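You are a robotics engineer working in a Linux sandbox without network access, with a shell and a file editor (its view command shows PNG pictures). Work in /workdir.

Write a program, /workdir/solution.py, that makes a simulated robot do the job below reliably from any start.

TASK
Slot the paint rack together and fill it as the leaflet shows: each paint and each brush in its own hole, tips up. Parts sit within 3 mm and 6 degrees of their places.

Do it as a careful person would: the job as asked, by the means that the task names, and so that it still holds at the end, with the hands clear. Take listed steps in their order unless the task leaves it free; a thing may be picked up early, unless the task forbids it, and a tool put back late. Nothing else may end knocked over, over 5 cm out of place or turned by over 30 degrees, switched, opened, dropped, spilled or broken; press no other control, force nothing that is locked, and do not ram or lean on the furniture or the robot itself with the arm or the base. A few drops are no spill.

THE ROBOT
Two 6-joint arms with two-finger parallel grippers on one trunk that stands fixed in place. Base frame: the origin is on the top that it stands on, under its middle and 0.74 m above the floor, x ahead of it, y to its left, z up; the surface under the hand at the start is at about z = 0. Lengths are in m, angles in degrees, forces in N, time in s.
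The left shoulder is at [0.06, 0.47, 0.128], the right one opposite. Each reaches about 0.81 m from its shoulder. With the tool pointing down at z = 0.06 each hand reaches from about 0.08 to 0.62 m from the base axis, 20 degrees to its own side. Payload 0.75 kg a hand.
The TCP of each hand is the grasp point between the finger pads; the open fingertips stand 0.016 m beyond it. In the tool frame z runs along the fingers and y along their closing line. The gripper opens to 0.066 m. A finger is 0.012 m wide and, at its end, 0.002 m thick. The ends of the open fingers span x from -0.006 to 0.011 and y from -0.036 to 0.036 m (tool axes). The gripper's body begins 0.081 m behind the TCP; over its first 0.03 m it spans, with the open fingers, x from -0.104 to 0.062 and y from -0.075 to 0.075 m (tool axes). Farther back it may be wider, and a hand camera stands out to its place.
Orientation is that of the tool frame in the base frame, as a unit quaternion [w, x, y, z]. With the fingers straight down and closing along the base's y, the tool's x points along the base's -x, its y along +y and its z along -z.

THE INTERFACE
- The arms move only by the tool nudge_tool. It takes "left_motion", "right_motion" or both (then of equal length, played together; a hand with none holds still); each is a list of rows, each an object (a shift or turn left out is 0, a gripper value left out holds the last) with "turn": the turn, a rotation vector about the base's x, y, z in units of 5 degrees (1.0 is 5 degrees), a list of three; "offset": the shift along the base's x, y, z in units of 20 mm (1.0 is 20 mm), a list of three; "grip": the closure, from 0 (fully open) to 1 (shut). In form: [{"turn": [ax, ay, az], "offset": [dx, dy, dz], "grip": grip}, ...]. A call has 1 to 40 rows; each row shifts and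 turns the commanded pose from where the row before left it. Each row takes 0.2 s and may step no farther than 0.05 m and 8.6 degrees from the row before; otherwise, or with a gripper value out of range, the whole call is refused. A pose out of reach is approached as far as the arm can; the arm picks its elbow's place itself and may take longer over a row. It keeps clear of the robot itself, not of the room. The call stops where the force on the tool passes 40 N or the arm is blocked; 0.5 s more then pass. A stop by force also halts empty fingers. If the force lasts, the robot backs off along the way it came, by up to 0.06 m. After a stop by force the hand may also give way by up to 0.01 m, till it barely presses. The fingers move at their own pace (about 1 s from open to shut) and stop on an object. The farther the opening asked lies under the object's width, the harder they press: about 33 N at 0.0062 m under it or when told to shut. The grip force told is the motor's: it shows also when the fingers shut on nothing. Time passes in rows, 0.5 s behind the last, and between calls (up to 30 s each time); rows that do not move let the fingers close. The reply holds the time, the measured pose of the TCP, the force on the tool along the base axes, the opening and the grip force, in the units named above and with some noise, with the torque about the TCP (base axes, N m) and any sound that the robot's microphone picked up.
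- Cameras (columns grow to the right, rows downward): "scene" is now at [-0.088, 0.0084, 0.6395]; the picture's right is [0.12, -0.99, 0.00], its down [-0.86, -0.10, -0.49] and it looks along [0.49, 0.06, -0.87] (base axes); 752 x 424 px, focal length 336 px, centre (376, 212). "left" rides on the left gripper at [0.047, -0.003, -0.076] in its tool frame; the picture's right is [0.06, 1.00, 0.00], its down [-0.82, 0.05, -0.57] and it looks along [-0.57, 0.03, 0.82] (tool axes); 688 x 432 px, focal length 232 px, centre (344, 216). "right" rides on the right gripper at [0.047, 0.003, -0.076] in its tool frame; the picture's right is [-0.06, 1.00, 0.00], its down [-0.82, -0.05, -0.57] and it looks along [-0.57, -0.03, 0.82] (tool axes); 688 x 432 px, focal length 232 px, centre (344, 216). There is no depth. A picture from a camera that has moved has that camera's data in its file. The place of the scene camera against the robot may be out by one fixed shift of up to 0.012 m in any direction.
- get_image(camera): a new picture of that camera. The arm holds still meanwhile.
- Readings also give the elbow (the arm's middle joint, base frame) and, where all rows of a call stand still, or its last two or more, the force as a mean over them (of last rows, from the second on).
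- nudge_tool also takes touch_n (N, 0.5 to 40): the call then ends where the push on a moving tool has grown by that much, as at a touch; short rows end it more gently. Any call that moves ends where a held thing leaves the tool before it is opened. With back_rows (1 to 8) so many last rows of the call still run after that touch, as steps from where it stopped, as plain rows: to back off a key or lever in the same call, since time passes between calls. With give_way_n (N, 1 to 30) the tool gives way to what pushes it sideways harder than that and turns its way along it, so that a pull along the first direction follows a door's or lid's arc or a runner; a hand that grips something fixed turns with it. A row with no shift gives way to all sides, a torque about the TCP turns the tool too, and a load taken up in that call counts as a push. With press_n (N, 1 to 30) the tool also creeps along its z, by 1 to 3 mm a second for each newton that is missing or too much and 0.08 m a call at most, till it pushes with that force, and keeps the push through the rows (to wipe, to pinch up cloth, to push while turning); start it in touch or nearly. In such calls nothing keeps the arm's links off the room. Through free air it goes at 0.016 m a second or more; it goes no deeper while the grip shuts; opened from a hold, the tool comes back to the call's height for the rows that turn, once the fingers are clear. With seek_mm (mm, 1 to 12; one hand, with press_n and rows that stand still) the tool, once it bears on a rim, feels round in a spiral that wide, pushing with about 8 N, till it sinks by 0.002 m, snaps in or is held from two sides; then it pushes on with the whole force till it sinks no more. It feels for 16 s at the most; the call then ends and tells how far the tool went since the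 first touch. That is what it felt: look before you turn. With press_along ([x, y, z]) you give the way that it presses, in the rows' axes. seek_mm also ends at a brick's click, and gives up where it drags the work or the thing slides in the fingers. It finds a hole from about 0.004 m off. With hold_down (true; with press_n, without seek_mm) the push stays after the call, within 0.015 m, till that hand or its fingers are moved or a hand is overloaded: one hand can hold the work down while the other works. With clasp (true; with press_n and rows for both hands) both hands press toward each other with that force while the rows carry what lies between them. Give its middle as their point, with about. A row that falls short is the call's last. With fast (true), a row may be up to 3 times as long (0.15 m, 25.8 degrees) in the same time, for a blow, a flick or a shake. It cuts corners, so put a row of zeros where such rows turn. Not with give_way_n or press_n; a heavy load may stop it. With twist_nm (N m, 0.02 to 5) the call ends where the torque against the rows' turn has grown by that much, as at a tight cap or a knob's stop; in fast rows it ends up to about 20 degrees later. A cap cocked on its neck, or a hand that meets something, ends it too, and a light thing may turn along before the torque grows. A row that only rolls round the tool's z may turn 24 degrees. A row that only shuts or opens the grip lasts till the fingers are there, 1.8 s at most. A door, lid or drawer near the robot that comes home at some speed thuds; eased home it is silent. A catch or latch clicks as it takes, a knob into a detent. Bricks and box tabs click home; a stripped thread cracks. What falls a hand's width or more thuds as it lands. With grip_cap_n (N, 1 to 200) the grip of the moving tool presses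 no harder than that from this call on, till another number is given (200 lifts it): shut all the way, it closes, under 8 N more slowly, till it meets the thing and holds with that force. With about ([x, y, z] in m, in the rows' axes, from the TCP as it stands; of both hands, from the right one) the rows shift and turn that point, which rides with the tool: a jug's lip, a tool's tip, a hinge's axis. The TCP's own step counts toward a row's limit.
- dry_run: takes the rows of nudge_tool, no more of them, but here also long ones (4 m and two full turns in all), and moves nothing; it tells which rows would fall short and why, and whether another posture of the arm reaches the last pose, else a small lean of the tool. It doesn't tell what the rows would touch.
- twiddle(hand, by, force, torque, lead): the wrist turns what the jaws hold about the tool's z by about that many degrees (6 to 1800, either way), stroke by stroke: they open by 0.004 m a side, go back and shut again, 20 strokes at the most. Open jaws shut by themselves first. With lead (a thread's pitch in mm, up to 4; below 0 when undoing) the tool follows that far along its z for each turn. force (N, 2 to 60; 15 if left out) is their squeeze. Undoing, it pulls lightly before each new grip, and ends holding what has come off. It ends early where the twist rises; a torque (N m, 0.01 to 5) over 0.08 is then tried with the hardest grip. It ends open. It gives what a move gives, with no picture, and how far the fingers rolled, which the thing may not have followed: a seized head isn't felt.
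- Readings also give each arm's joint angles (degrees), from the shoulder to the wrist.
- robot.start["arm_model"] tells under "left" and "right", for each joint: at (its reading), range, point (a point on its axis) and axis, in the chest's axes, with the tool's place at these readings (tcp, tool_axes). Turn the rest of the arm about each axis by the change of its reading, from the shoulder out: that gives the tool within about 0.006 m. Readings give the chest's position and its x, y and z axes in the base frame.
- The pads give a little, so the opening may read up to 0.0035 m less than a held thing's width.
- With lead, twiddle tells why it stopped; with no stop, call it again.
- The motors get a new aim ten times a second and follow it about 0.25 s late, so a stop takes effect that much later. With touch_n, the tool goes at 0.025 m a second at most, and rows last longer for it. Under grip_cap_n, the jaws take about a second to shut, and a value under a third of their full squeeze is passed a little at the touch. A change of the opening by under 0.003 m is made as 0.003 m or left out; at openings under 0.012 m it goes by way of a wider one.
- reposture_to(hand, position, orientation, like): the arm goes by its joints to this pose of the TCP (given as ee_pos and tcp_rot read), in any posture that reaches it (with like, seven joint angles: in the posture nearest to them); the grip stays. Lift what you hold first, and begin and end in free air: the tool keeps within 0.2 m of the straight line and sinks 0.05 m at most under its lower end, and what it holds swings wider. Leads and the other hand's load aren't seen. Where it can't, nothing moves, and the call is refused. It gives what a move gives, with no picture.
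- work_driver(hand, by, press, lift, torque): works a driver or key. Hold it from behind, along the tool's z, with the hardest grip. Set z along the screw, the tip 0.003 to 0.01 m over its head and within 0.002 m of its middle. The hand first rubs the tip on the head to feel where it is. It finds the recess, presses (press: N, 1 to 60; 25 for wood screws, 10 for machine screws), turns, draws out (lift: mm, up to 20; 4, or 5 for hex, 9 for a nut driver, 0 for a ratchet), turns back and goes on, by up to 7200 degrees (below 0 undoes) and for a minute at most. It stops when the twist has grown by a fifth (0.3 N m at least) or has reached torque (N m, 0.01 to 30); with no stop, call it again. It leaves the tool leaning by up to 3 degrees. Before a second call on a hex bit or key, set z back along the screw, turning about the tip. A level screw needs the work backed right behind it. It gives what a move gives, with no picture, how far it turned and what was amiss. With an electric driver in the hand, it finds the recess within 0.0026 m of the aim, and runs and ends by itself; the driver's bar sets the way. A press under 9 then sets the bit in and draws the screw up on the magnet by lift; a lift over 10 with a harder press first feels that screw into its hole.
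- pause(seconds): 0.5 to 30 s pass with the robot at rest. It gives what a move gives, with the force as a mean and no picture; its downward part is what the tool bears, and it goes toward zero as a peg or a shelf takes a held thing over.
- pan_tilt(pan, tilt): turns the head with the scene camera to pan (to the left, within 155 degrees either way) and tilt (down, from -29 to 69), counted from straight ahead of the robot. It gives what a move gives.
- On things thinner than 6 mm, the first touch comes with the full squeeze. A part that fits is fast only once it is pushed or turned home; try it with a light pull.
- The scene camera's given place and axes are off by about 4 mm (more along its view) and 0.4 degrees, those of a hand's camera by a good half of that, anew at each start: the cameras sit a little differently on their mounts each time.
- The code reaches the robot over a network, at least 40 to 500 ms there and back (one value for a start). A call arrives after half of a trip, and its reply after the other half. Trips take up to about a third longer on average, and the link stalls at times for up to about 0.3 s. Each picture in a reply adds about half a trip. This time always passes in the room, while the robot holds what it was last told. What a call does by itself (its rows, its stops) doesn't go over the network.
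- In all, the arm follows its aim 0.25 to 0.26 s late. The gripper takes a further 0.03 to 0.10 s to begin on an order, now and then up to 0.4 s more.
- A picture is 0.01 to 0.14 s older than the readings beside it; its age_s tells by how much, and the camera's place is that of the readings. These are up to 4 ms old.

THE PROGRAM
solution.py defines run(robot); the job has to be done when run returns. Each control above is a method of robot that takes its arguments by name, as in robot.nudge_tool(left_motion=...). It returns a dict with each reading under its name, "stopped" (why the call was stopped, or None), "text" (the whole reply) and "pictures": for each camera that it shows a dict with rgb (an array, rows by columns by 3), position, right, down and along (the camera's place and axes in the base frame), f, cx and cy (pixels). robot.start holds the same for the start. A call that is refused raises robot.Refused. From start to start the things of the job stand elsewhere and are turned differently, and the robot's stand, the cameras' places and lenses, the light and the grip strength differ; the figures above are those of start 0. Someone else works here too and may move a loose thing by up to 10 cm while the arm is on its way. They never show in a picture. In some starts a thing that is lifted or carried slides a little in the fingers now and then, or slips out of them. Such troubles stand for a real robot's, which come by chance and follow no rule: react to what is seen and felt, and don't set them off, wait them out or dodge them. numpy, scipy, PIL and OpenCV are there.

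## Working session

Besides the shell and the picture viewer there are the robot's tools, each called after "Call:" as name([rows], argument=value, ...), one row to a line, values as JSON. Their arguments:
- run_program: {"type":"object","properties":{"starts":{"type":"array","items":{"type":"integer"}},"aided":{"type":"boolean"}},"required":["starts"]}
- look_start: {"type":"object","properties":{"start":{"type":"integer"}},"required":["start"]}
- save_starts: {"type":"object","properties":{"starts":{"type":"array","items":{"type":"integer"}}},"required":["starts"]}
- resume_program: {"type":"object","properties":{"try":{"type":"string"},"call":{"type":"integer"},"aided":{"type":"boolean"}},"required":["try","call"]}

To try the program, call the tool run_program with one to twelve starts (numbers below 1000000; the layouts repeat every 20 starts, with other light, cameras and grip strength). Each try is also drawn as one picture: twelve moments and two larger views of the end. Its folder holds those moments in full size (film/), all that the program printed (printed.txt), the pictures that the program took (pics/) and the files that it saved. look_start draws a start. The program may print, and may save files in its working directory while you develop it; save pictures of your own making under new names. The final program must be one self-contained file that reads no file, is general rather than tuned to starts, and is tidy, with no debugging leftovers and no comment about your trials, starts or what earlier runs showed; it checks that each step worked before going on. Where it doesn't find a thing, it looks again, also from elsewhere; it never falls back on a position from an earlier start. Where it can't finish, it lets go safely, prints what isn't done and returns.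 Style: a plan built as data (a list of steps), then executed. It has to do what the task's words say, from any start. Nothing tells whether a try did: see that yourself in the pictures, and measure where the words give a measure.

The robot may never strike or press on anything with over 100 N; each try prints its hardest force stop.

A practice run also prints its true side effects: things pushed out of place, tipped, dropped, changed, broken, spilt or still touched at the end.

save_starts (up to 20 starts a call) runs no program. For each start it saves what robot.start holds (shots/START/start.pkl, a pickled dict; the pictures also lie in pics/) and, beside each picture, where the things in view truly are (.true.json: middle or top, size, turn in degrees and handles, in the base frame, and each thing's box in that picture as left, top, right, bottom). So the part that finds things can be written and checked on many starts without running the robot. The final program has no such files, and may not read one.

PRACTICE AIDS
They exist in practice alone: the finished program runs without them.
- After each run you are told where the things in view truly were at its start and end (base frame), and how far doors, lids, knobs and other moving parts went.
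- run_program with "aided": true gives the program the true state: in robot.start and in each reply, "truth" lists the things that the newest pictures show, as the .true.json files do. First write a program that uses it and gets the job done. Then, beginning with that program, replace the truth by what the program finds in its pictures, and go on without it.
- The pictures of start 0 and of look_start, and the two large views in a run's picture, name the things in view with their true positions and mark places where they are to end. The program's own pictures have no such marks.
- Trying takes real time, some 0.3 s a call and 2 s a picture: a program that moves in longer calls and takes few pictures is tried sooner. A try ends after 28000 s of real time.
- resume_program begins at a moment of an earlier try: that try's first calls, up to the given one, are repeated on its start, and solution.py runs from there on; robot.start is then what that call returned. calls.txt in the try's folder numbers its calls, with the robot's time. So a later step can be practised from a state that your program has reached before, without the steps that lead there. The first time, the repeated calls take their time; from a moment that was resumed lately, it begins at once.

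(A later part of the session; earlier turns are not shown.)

```bash
cd /workdir && ls && wc -l src/*.py dev/*.py
```

```text
brief.sh
build.py
dev
issues.sh
last.sh
pics
runs
seg.sh
shots
solution.py
src
start0
sub.py
survey.py
t1.py
t2.py
v
   118 src/00_head.py
   127 src/10_mat.py
   141 src/20_arm.py
   139 src/30_kit.py
   108 src/40_room.py
   259 src/50_fit.py
   145 src/60_find.py
   233 src/70_rig.py
   129 src/75_lookout.py
    74 src/80_grasp.py
   140 src/85_route.py
   279 src/90_work.py
    48 src/95_plan.py
    10 dev/aims.py
    49 dev/bench.py
    27 dev/calib.py
  1940 dev/core.py
    63 dev/ex.py
    16 dev/findtest.py
    67 dev/grid.py
    36 dev/heldbench.py
    22 dev/lg.py
    31 dev/plantest.py
     9 dev/plot.py
    45 dev/randplan.py
    23 dev/rect.py
    37 dev/vt.py
    68 dev/x_full.py
    54 dev/x_geo.py
    34 dev/x_ins.py
    19 dev/x_jit.py
    64 dev/x_lab.py
    58 dev/x_rig.py
    18 dev/x_srv.py
  4630 total
```

```bash
cd /workdir && cat src/00_head.py src/10_mat.py src/20_arm.py src/30_kit.py
```

```text
"""Slots the paint rack together and fills it as its leaflet shows.

The grid of the cutting mat tells where each camera truly is, and from that both arms are
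calibrated. The parts are found by their colours and measured by their edges, on the table and in
the fingers. The leaflet is written down as a list of steps; each one is planned against a model
of the room, carried out and checked.
"""
import itertools
from contextlib import suppress
from dataclasses import dataclass
from functools import cached_property

import cv2
import numpy as np
from scipy.optimize import least_squares, linear_sum_assignment
from scipy.sparse.csgraph import dijkstra
from scipy.spatial.distance import cdist
from scipy.spatial.transform import Rotation

MM = 0.001
DEG = np.pi / 180
UNITS = np.repeat([MM, DEG], 3)
X, Y, Z = np.eye(3)


class Setback(Exception):
    """Something did not go as planned; the step may be tried again."""


# ------------------------------------------------------------------------------------------------
# Poses: 4 x 4 matrices, singly or in stacks
# ------------------------------------------------------------------------------------------------

def pose(place=(0, 0, 0), axes=np.eye(3)):
    place, axes = np.asarray(place, float), np.asarray(axes, float)
    out = np.zeros(np.broadcast_shapes(place.shape[:-1], axes.shape[:-2]) + (4, 4))
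    out[..., :3, :3], out[..., :3, 3], out[..., 3, 3] = axes, place, 1
    return out


def shift(x=0.0, y=0.0, z=0.0):
    return pose((x, y, z))


def spin(axis, angle):
    """The turn about the x (0), y (1) or z (2) axis."""
    out = np.zeros(np.shape(angle) + (4, 4))
    i, j = (axis + 1) % 3, (axis + 2) % 3
    out[..., axis, axis] = out[..., 3, 3] = 1
    out[..., i, i] = out[..., j, j] = np.cos(angle)
    out[..., j, i] = np.sin(angle)
    out[..., i, j] = -out[..., j, i]
    return out


def inverse(frame):
    axes = np.swapaxes(frame[..., :3, :3], -1, -2)
    return pose(-(axes @ frame[..., :3, 3:])[..., 0], axes)


def carry(frame, points):
    """Points given in a frame, expressed in that frame's parent."""
    points = np.asarray(points, float)
    if points.ndim == 1:
        return frame[..., :3, :3] @ points + frame[..., :3, 3]
    return points @ np.swapaxes(frame[..., :3, :3], -1, -2) + frame[..., None, :3, 3]


def turn_matrix(vector):
    return Rotation.from_rotvec(vector).as_matrix()


def turn_between(first, second):
    """The rotation vector, in the parent's axes, that takes the first pose to the second."""
    relative = second[..., :3, :3] @ np.swapaxes(first[..., :3, :3], -1, -2)
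    return Rotation.from_matrix(relative).as_rotvec()


def difference(first, second):
    """Shift and rotation vector, in the parent's axes, from the first pose to the second."""
    return np.concatenate([second[..., :3, 3] - first[..., :3, 3], turn_between(first, second)], -1)


def displaced(frame, change):
    """The pose that differs from `frame` by `change`."""
    change = np.asarray(change, float)
    return pose(frame[:3, 3] + change[..., :3], turn_matrix(change[..., 3:]) @ frame[:3, :3])


def apart(first, second):
    """Distance and angle between two poses."""
    change = difference(first, second)
    return length(change[..., :3]), length(change[..., 3:])


def straight(first, second, step, turn_step=3 * DEG):
    """Poses along the straight way, without the first one."""
    distance, angle = apart(first, second)
    count = int(max(distance / step, angle / turn_step)) + 1
    return displaced(first, np.arange(1, count + 1)[:, None] / count * difference(first, second))


def on_table(x, y, heading=0.0, z=0.0):
    return shift(x, y, z) @ spin(2, heading)


def heading_of(frame):
    return np.arctan2(frame[1, 0], frame[0, 0])


def length(vectors):
    return np.linalg.norm(vectors, axis=-1)


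def unit(vectors):
    return vectors / np.maximum(length(vectors), 1e-12)[..., None]


# ------------------------------------------------------------------------------------------------
# The cutting mat: its grid tells where a camera truly is
# ------------------------------------------------------------------------------------------------

GRID = 12.7 * MM
HEAVY_EVERY = 4


def reported_pose(picture):
    left, _, right = np.linalg.svd(np.array([picture[k] for k in ("right", "down", "along")]).T)
    return pose(picture["position"], left @ right)


def bluish(colours):
    red, green, blue = cv2.split(colours)
    return (blue > 1.2 * red + 4) & (green > 1.05 * red) & (blue > 1.04 * green) & (blue > 35)


def mat_lines(rgb):
    """Points on the mat's light lines: pixel places, normals of the lines and their strengths."""
    blue = bluish(cv2.GaussianBlur(rgb.astype(np.float32), (0, 0), 1))
    on_mat = cv2.erode(blue.astype(np.uint8), np.ones((5, 5), np.uint8), borderValue=0) > 0
    light = cv2.GaussianBlur(np.log(rgb.astype(np.float32).sum(2) + 20), (0, 0), 1)
    du, dv, duu, dvv, duv = (cv2.Sobel(light, cv2.CV_32F, a, b) * (a + b) / 8
                             for a, b in ((1, 0), (0, 1), (2, 0), (0, 2), (1, 1)))
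    spread = np.hypot((duu - dvv) / 2, duv)
    strength = spread - (duu + dvv) / 2
    v, u = np.nonzero(on_mat & (strength > 0.004) & (np.abs(2 * spread - strength) < 0.45 * strength))
    angle = np.arctan2(-2 * duv[v, u], dvv[v, u] - duu[v, u]) / 2
    normals = np.stack([np.cos(angle), np.sin(angle)], 1)
    slope = du[v, u] * normals[:, 0] + dv[v, u] * normals[:, 1]
    to_crest = (slope / strength[v, u])[:, None] * normals
    crest = np.abs(to_crest).max(1) < 0.55
    return (np.stack([u, v], 1) + to_crest + 0.5)[crest], normals[crest], strength[v, u][crest]


def number_lines(spots, middle, family):
    """Numbers the lines of one family in a small patch; also tells which points sit on one."""
    across, along = ((spots - middle) / GRID).T[[family, 1 - family]]
    warps = np.arange(-0.24, 0.25, 0.02)
    waves = np.exp(2j * np.pi * np.outer(1 + warps, across)) @ np.exp(2j * np.pi * np.outer(along, warps))
    i, j = np.unravel_index(np.argmax(np.abs(waves)), waves.shape)
    phase = np.angle(waves[i, j]) / (2 * np.pi)
    count = (1 + warps[i]) * across + warps[j] * along - phase
    return np.round(count) + np.round(middle[family] / GRID + phase), np.abs(count - np.round(count)) < 0.15


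def camera_over_mat(picture, guess):
    """The camera's pose, counted from a crossing of heavy lines as `guess` is, or None."""
    pixels, normals, strength = mat_lines(picture["rgb"])
    rays = np.c_[(pixels - (picture["cx"], picture["cy"])) / picture["f"], np.ones(len(pixels))]
    axes, height = guess[:3, :3], guess[2, 3]
    planes = np.abs(np.c_[normals, -(normals * rays[:, :2]).sum(1)] @ axes.T)[:, :2]
    family = planes.argmax(1)
    ways = rays @ axes.T
    fall = np.maximum(-ways[:, 2], 1e-3)
    slant = np.choose(family, ways.T[:2]) / fall
    pixel_size = length(axes[family, :2] + slant[:, None] * axes[2, :2]) / fall * height / picture["f"]
    usable = (GRID / pixel_size > 4.5) & (planes.min(1) < 0.45 * planes.max(1))
    if usable.sum() < 600:
        return None
    kept = np.flatnonzero(usable & (strength > 0.35 * np.percentile(strength[usable], 75)))
    kept = np.random.default_rng(0).permutation(kept)[:6000]
    rays, family, strength, pixel_size = rays[kept], family[kept], strength[kept], pixel_size[kept]
    spots = guess[:2, 3] + ways[kept, :2] / fall[kept, None] * height

    seeds = spots[:150]
    near = length(seeds[:, None] - spots) < 35 * MM
    richness = np.minimum(*(near @ ((family == k) * np.sqrt(pixel_size)) for k in (0, 1)))
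    prior = 1 / np.array([0.03, 0.03, 0.01, 0.08, 0.08, 0.08]) ** 2
    for _ in range(3):
        seed = seeds[np.argmax(richness)]
        richness[length(seeds - seed) < 40 * MM] *= 0.1
        reach = length(spots - seed)
        numbers, weights, camera = np.zeros(len(rays)), np.zeros(len(rays)), guess
        for k in (0, 1):
            patch = (reach < 35 * MM) & (family == k)
            numbers[patch], weights[patch] = number_lines(spots[patch], seed, k)
        for radius in (0, 0, 0.045, 0.06, 0.085, 0.12, 0.18, 0.3, 2, 2, 2):
            ways = rays @ camera[:3, :3].T
            slant = -np.choose(family, ways.T[:2]) / ways[:, 2]
            across = camera[family, 3] + camera[2, 3] * slant
            if radius:
                numbers = np.round(across / GRID)
            miss = (across - numbers * GRID) / pixel_size
            if radius:
                weights = (reach < radius) / (1 + (miss / (0.5 if radius > 1 else 1)) ** 2) ** 2
            by_shift = np.c_[family == 0, family == 1, slant]
            by_turn = np.cross(ways, by_shift) * (-camera[2, 3] / ways[:, 2:])
            slopes = np.c_[by_shift, by_turn] / pixel_size[:, None]
            weighted = slopes.T * weights
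            camera = displaced(camera, np.linalg.solve(weighted @ slopes + np.diag(prior),
                                                       -weighted @ miss - prior * difference(guess, camera)))
        hits = np.abs(miss) < 0.7
        if hits.mean() > 0.7:
            break
    else:
        return None

    period = GRID * HEAVY_EVERY
    for k in (0, 1):
        lines = [strength[hits & (family == k) & (numbers % HEAVY_EVERY == n)] for n in range(HEAVY_EVERY)]
        if min(map(len, lines)) < 10:
            return None
        camera[k, 3] -= GRID * np.argmax([np.log(line).mean() for line in lines])
        camera[k, 3] += period * np.round((guess[k, 3] - camera[k, 3]) / period)
    return camera


class Mat:
    """The frame that everything is measured in: fixed to the mat, and close to the base frame."""

    def __init__(self, pictures):
        period = GRID * HEAVY_EVERY
        phases = np.zeros(2, complex)
        for picture in pictures:
            reported = reported_pose(picture)
            found = camera_over_mat(picture, reported)
            if found is not None:
                phases += np.exp(2j * np.pi * (reported - found)[:2, 3] / period)
        self.crossing = shift(*np.angle(phases) / (2 * np.pi) * period)

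    def locate(self, picture, guess):
        found = camera_over_mat(picture, inverse(self.crossing) @ guess)
        return None if found is None else self.crossing @ found


# ------------------------------------------------------------------------------------------------
# An arm: its links, how it truly differs from its readings, and how its soft joints follow
# ------------------------------------------------------------------------------------------------

UPPER_ARM, ELBOW_CRANK, FOREARM, WRIST_TO_TCP = 0.3, 0.05955, 0.3, 0.1997
JOINT_LOW = np.array([-60, -95, 24, -168, 14, -170]) * DEG
JOINT_HIGH = np.array([150, 66, 165, 168, 122, 170]) * DEG
FULL_OPENING = 0.066
FINGERS_DOWN = spin(1, np.pi)

# Spread of: the stand's shift and tilt, the joints' zeros, the camera's shift and turn on its mount.
ERROR_SPREAD = np.r_[np.array([8, 8, 2]) * MM, np.array([0.5, 0.5, 0.8, 0.6, 0.6, 2.5, 2.5, 3]) * DEG,
                     np.array([1.5, 1.5, 4]) * MM, np.array([0.15, 0.15, 0.15]) * DEG]


class Arm:
    def __init__(self, side, start):
        model = start["arm_model"][side]
        self.side = side
        self.sign = 1 if side == "right" else -1
        self.shoulder = np.add(model["point"][1], (0, 0, start["chest position"][2]))
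        self.joints = np.delete(model["at"], 2) * DEG
        self.reported_mount = inverse(self.read_pose(self.joints)) @ reported_pose(start["pictures"][side])
        self.aim, self.aim_known = self.joints, False
        self.opening = start[side + "_width"]
        self.held = self.in_hand = None
        self.sightings = []
        self.set_errors(np.zeros(len(ERROR_SPREAD)))

    def set_errors(self, errors):
        self.errors = errors
        self.stand = pose(self.shoulder + errors[:3], turn_matrix([*errors[3:5], 0]))
        self.zeros = errors[5:11]
        self.mount = self.reported_mount @ pose(errors[11:14], turn_matrix(errors[14:17]))

    def links(self, joints):
        """The frames of the upper arm, the forearm and the tool, counted from the shoulder."""
        waist, lift, elbow, roll, bend, twist = np.moveaxis(joints, -1, 0)
        upper = spin(2, self.sign * waist) @ spin(1, lift)
        fore = upper @ shift(ELBOW_CRANK, 0, UPPER_ARM) @ spin(1, elbow)
        wrist = fore @ shift(z=FOREARM) @ spin(2, self.sign * roll) @ spin(1, bend)
        return upper, fore, wrist @ spin(2, self.sign * twist) @ shift(z=WRIST_TO_TCP)

    def solve(self, tool):
        """Joint angles for a tool pose counted from the shoulder; a stretched arm if it is too far."""
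        wrist = carry(tool, (0, 0, -WRIST_TO_TCP))
        upper, span = np.hypot(UPPER_ARM, ELBOW_CRANK), length(wrist)
        waist = np.arctan2(wrist[..., 1], wrist[..., 0])
        slope = np.arctan2(length(wrist[..., :2]), wrist[..., 2])
        at_shoulder = np.arccos(np.clip((upper ** 2 + span ** 2 - FOREARM ** 2) / (2 * upper * span), -1, 1))
        at_wrist = np.arccos(np.clip((FOREARM ** 2 + span ** 2 - upper ** 2) / (2 * FOREARM * span), -1, 1))
        lift = slope - at_shoulder - np.arctan2(ELBOW_CRANK, UPPER_ARM)
        rest = spin(1, -slope - at_wrist) @ spin(2, -waist) @ tool
        return np.stack([self.sign * waist, lift, slope + at_wrist - lift,
                         self.sign * np.arctan2(rest[..., 1, 2], rest[..., 0, 2]),
                         np.arccos(np.clip(rest[..., 2, 2], -1, 1)),
                         self.sign * np.arctan2(rest[..., 2, 1], -rest[..., 2, 0])], -1)

    def read_pose(self, joints):
        return pose(self.shoulder) @ self.links(joints)[2]

    def read_joints(self, tool):
        return self.solve(pose(-self.shoulder) @ tool)

    def tool_at(self, joints):
        """Where the tool truly is when the joints read so."""
        return self.stand @ self.links(joints + self.zeros)[2]

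    def joints_for(self, tool):
        """What the joints read when the tool truly is there."""
        return self.solve(inverse(self.stand) @ tool) - self.zeros

    @property
    def tool(self):
        return self.tool_at(self.joints)

    @property
    def load(self):
        return carry_balls(self.in_hand, self.held.shape.balls) if self.held else None

    @staticmethod
    def within_range(joints, slack=0.0):
        return ((joints > JOINT_LOW - slack) & (joints < JOINT_HIGH + slack)).all(-1)

    def take_readings(self, reply):
        """Joins the joint angles with the finer reading of the tool's pose."""
        joints = np.delete(reply[self.side + "_joint angles"], 2) * DEG
        w, *vector = reply[self.side + "_tcp_rot"]
        read = pose(reply[self.side + "_ee_pos"], Rotation.from_quat([*vector, w]).as_matrix())
        here, noise = self.read_pose(joints), np.repeat([1e-4, 8e-4], 3)
        slopes = difference(here, self.read_pose(joints + 1e-5 * np.eye(6))) / 1e-5 / noise
        self.joints = joints + np.linalg.solve(slopes @ slopes.T + np.eye(6) / 5e-4 ** 2,
                                               slopes @ (difference(here, read) / noise))
        self.opening = reply[self.side + "_width"]

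    def calibrate(self, joints, camera):
        """Adds a true pose of the hand's camera and fits the arm's errors to all of them."""
        self.sightings.append((joints, camera))
        all_joints, cameras = map(np.array, zip(*self.sightings))
        noise = np.repeat([0.2 * MM, 0.04 * DEG], 3)

        def misfit(scaled):
            self.set_errors(scaled * ERROR_SPREAD)
            return np.r_[(difference(self.tool_at(all_joints) @ self.mount, cameras) / noise).ravel(), scaled]

        fit = least_squares(misfit, self.errors / ERROR_SPREAD, loss="soft_l1", f_scale=3, max_nfev=15)
        self.set_errors(fit.x * ERROR_SPREAD)

    def dead_band(self, joints):
        """How far the aim has to lie from each joint to move it down (first row) or up in angle."""
        wrist = carry(self.links(joints)[1], (0, 0, FOREARM))
        lever = length(wrist[:2]) / 0.5
        return np.array([[-0.24, -0.1 - 1.7 * lever, -0.9, -0.2, -0.3, -0.2],
                         [0.08, 0.15 - 0.5 * lever, -0.05, 0.2, 0.3, 0.15]]) * DEG

    def aims_along(self, postures):
        """The aims that draw the joints through the postures."""
        lead, aims = self.aim - self.joints, []
        for before, joints in zip([self.joints, *postures], postures):
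            lead = np.clip(lead + 8 * (joints - before), *self.dead_band(joints))
            aims.append(joints + lead)
        return aims

    def aim_toward(self, goal, carried, tolerance):
        """The next aim that brings a frame carried by the tool nearer to its goal. As few joints as
        will do are stirred, harder each time that they stick; the others rest in their dead bands."""
        here = self.tool @ carried
        wanted = difference(here, goal) / tolerance
        slopes = difference(here, self.tool_at(self.joints + 1e-4 * np.eye(6)) @ carried) / 1e-4 / tolerance
        stirred = np.array(list(itertools.product((0, 1), repeat=6)))
        effects = stirred[:, :, None] * slopes
        steps = np.linalg.solve(effects @ np.swapaxes(effects, 1, 2) + np.eye(6) / DEG ** 2,
                                effects @ wanted[:, None])[..., 0]
        costs = length(steps @ slopes - wanted) ** 2 + length(steps / DEG) ** 2 + stirred @ (1, 3, 1.5, 2, 3, 1)
        step = steps[np.argmin(costs)]
        low, high = self.dead_band(self.joints)
        rest, half = self.joints + (low + high) / 2, (high - low) / 2
        push = np.clip(np.sign(step) * (self.aim - rest) + 0.05 * DEG, 0.8 * half, half + 0.6 * DEG)
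        return rest + np.sign(step) * push + 0.7 * np.clip(step, -2 * DEG, 2 * DEG)


# ------------------------------------------------------------------------------------------------
# The kit: shapes in mm, each upright on its z = 0 and turned as it is in the rack
# (x to the right as seen from the front, y to the back)
# ------------------------------------------------------------------------------------------------

@dataclass(eq=False)
class Shape:
    balls: np.ndarray           # middles and radii of balls that stand for it
    boxes: np.ndarray = None    # boards: low and high corners of the boxes they are made of
    rims: np.ndarray = None     # boards and labels: points on the faces' rims, the rims' directions, the faces' normals
    profile: np.ndarray = None  # round things: heights, radii and slopes of the surface's normal
    creases: np.ndarray = None  # round things: heights, radii, bearings, and the slopes below and above

    @cached_property
    def bounds(self):
        if self.boxes is not None:
            return self.boxes[:, 0].min(0), self.boxes[:, 1].max(0)
        middles, radii = self.balls[:, :3], self.balls[:, 3:]
        return (middles - radii).min(0), (middles + radii).max(0)


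def rectangle(x, y, wide, deep):
    return np.array([x, y]) + np.array([(-1, -1), (1, -1), (1, 1), (-1, 1)]) * (wide / 2, deep / 2)


def circle(x, y, diameter):
    angles = np.linspace(0, 2 * np.pi, diameter + 6, endpoint=False)
    return np.array([x, y]) + np.c_[np.cos(angles), np.sin(angles)] * diameter / 2 / np.cos(angles[1] / 2)


def packed(low, high, largest):
    """Balls that fill a box."""
    low, high = np.array(low, float), np.array(high, float)
    radius = min(largest, (high - low).min() / 2)
    counts = np.ceil((high - low - 2 * radius) / max(1.3 * radius, 9) - 0.01).astype(int) + 1
    rows = map(np.linspace, low + radius, high - radius, counts)
    return np.array([(*middle, radius) for middle in itertools.product(*rows)])


def board(plane, thickness, outline, holes=(), blocks=None):
    """A cut board; `plane` is the frame in its middle that outline and holes are drawn in."""
    axes, middle = plane[:3, :3], plane[:3, 3]
    rims = []
    for loop in [np.array(outline, float)] + [hole[::-1] for hole in holes]:
        corners = loop @ axes[:, :2].T + middle
        for first, second in zip(corners, np.roll(corners, -1, 0)):
            count = max(1, int(length(second - first) / 2.3) - 1)
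            for point, side in itertools.product(np.linspace(first, second, count + 2)[1:-1], (1, -1)):
                normal = side * axes[:, 2]
                rims.append([(point + normal * thickness / 2) * MM, side * unit(second - first), normal])
    blocks = blocks or [(*np.min(outline, 0), *np.max(outline, 0))]
    boxes = np.sort([carry(plane, [(a, b, -thickness / 2), (c, d, thickness / 2)]) for a, b, c, d in blocks], 1)
    balls = np.vstack([packed(low, high, 5) for low, high in boxes])
    return Shape(balls * MM, boxes * MM, np.array(rims))


def slab(wide, deep, high, holes=()):
    return board(shift(z=high / 2), high, rectangle(0, 0, wide, deep), holes)


def turned(*stations):
    """A round thing, from its heights and diameters."""
    heights, radii = (np.array(stations, float) / (1, 2)).T
    z = np.arange(1, heights[-1], 1.5)
    slopes = (np.interp(z - 0.2, heights, radii) - np.interp(z + 0.2, heights, radii)) / 0.4
    profile = np.c_[z, np.interp(z, heights, radii), np.arctan(slopes)]
    bends = np.r_[-np.pi / 2, np.arctan2(-np.diff(radii), np.diff(heights)), np.pi / 2]
    creases = [(height * MM, radius * MM, bearing, below, above)
               for height, radius, below, above in zip(heights, radii, bends, bends[1:]) if above > below
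               for bearing in np.linspace(0, 2 * np.pi, int(4 * radius) + 8, endpoint=False)]
    z = np.arange(radii[0], heights[-1] - radii[-1] + 1, 4)
    balls = np.c_[0 * z, 0 * z, z, np.hypot(z[:, None] - profile[:, 0], profile[:, 1]).min(1)]
    return Shape(balls * MM, profile=profile * (MM, MM, 1), creases=np.array(creases))


ALONG_RACK = pose(axes=np.c_[X, Z, -Y])
ACROSS_RACK = pose(axes=np.c_[Y, Z, X])
TAB_SLOTS = [rectangle(x, 0, 7, 17) for x in (-86, 86)]

BASE = slab(204, 128, 12, [rectangle(x, y, 6.6, 20.6) for x in (-86, 86) for y in (-30, 30)]
            + [rectangle(x, -31, 7, 7) for x in (-60, 60)])
RISER = slab(160, 40, 30)
SOCKETS = slab(160, 40, 30, [rectangle(x, 0, 7, 7) for x in (-50, 50)]).rims[len(RISER.rims):]
RISER.rims = np.vstack([RISER.rims, SOCKETS[SOCKETS[:, 2, 2] < 0]])
UPPER_PLATE = slab(196, 44, 6, TAB_SLOTS + [circle(x, 0, 26) for x in (-60, -20, 20, 60)])
LOWER_PLATE = slab(196, 44, 6, TAB_SLOTS + [circle(x, 0, 26 if abs(x) < 40 else 9) for x in (-60, -20, 20, 60)])
SIDE_PANEL = board(ACROSS_RACK, 6,
                   [(-56, 9), (-40, 9), (-40, 0), (-20, 0), (-20, 9), (20, 9), (20, 0), (40, 0), (40, 9), (56, 9),
                    (56, 71), (50.5, 71), (50.5, 41), (43.5, 41), (43.5, 71), (26, 71), (26, 80.6), (10, 80.6),
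                    (10, 71), (-6, 71), (-6, 39), (-23, 39), (-23, 48.6), (-39, 48.6), (-39, 39), (-56, 39)],
                   blocks=[(-56, 9, 56, 39), (-6, 9, 43.5, 71), (50.5, 9, 56, 71), (-40, 0, -20, 12),
                           (20, 0, 40, 12), (-39, 36, -23, 49), (10, 68, 26, 81)])
BACK_PANEL = board(ALONG_RACK, 6,
                   [(-98, 0), (-89.5, 0), (-89.5, 33), (-82.5, 33), (-82.5, 0), (82.5, 0), (82.5, 33), (89.5, 33),
                    (89.5, 0), (98, 0), (98, 100), (-98, 100)],
                   blocks=[(-98, 33, 98, 100), (-82.5, 0, 82.5, 36), (-98, 0, -89.5, 36), (89.5, 0, 98, 36)])
PANELS, PLATES = (SIDE_PANEL, BACK_PANEL), (UPPER_PLATE, LOWER_PLATE)
BOTTLE = turned((0, 24), (46, 24), (53, 16.8), (67, 16.8), (70.5, 8.5), (79, 6.5))
BOTTLE.rims = np.array([(12 * MM * outward + height * MM * Z, side * np.cross(Z, outward), outward)
                        for height, side in ((7.2, 1), (23.6, -1)) for outward in unit(np.c_[circle(0, 0, 42), [0] * 48])])
BRUSH = turned((0, 3.6), (20, 5.4), (44, 6.7), (61, 7.1), (76, 9.5), (90, 10.4), (104, 10.4), (114, 6.3), (134, 5),
               (139, 5.2), (148, 0.8))
HOLDER, HOLDER_SLOTS = slab(110, 128, 25), (-42, 0, 42)
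FULL_HOLDER = Shape(HOLDER.balls, rims=HOLDER.rims, boxes=np.vstack(
    [HOLDER.boxes, np.array([[(-62, y - 6, 25), (62, y + 6, 90)] for y in HOLDER_SLOTS]) * MM]))
BRUSH_STAND = slab(44, 96, 40)
LEAFLET = board(spin(0, 63 * DEG), 1, rectangle(0, 148.5, 420, 297))
LEAFLET.boxes = np.array([[(-210, z / 2, z), (210, 195 if z else 20, z + 15)] for z in range(0, 265, 15)]) * MM
LEAFLET.balls = packed(*LEAFLET.boxes[0] / MM, 8) * MM


def same_looking_turns(shape):
    return spin(2, np.arange(0, 360, 360 if shape is SIDE_PANEL else 180 if shape.profile is None else 15) * DEG)


@dataclass(eq=False)
class Thing:
    name: str
    shape: Shape
    colour: str = "wood"
    pose: np.ndarray = None
    riders: tuple = ()  # things that sit in it, with their poses counted from it

    def at(self, frame):
        return Thing(self.name, self.shape, self.colour, frame, self.riders)

    @property
    def pieces(self):
        return [self, *(rider.at(self.pose @ rider.pose) for rider in self.riders)]

    @property
    def balls(self):
        return carry_balls(self.pose, self.shape.balls)

    @property
    def middle(self):
        return self.balls[:, :3].mean(0)
```

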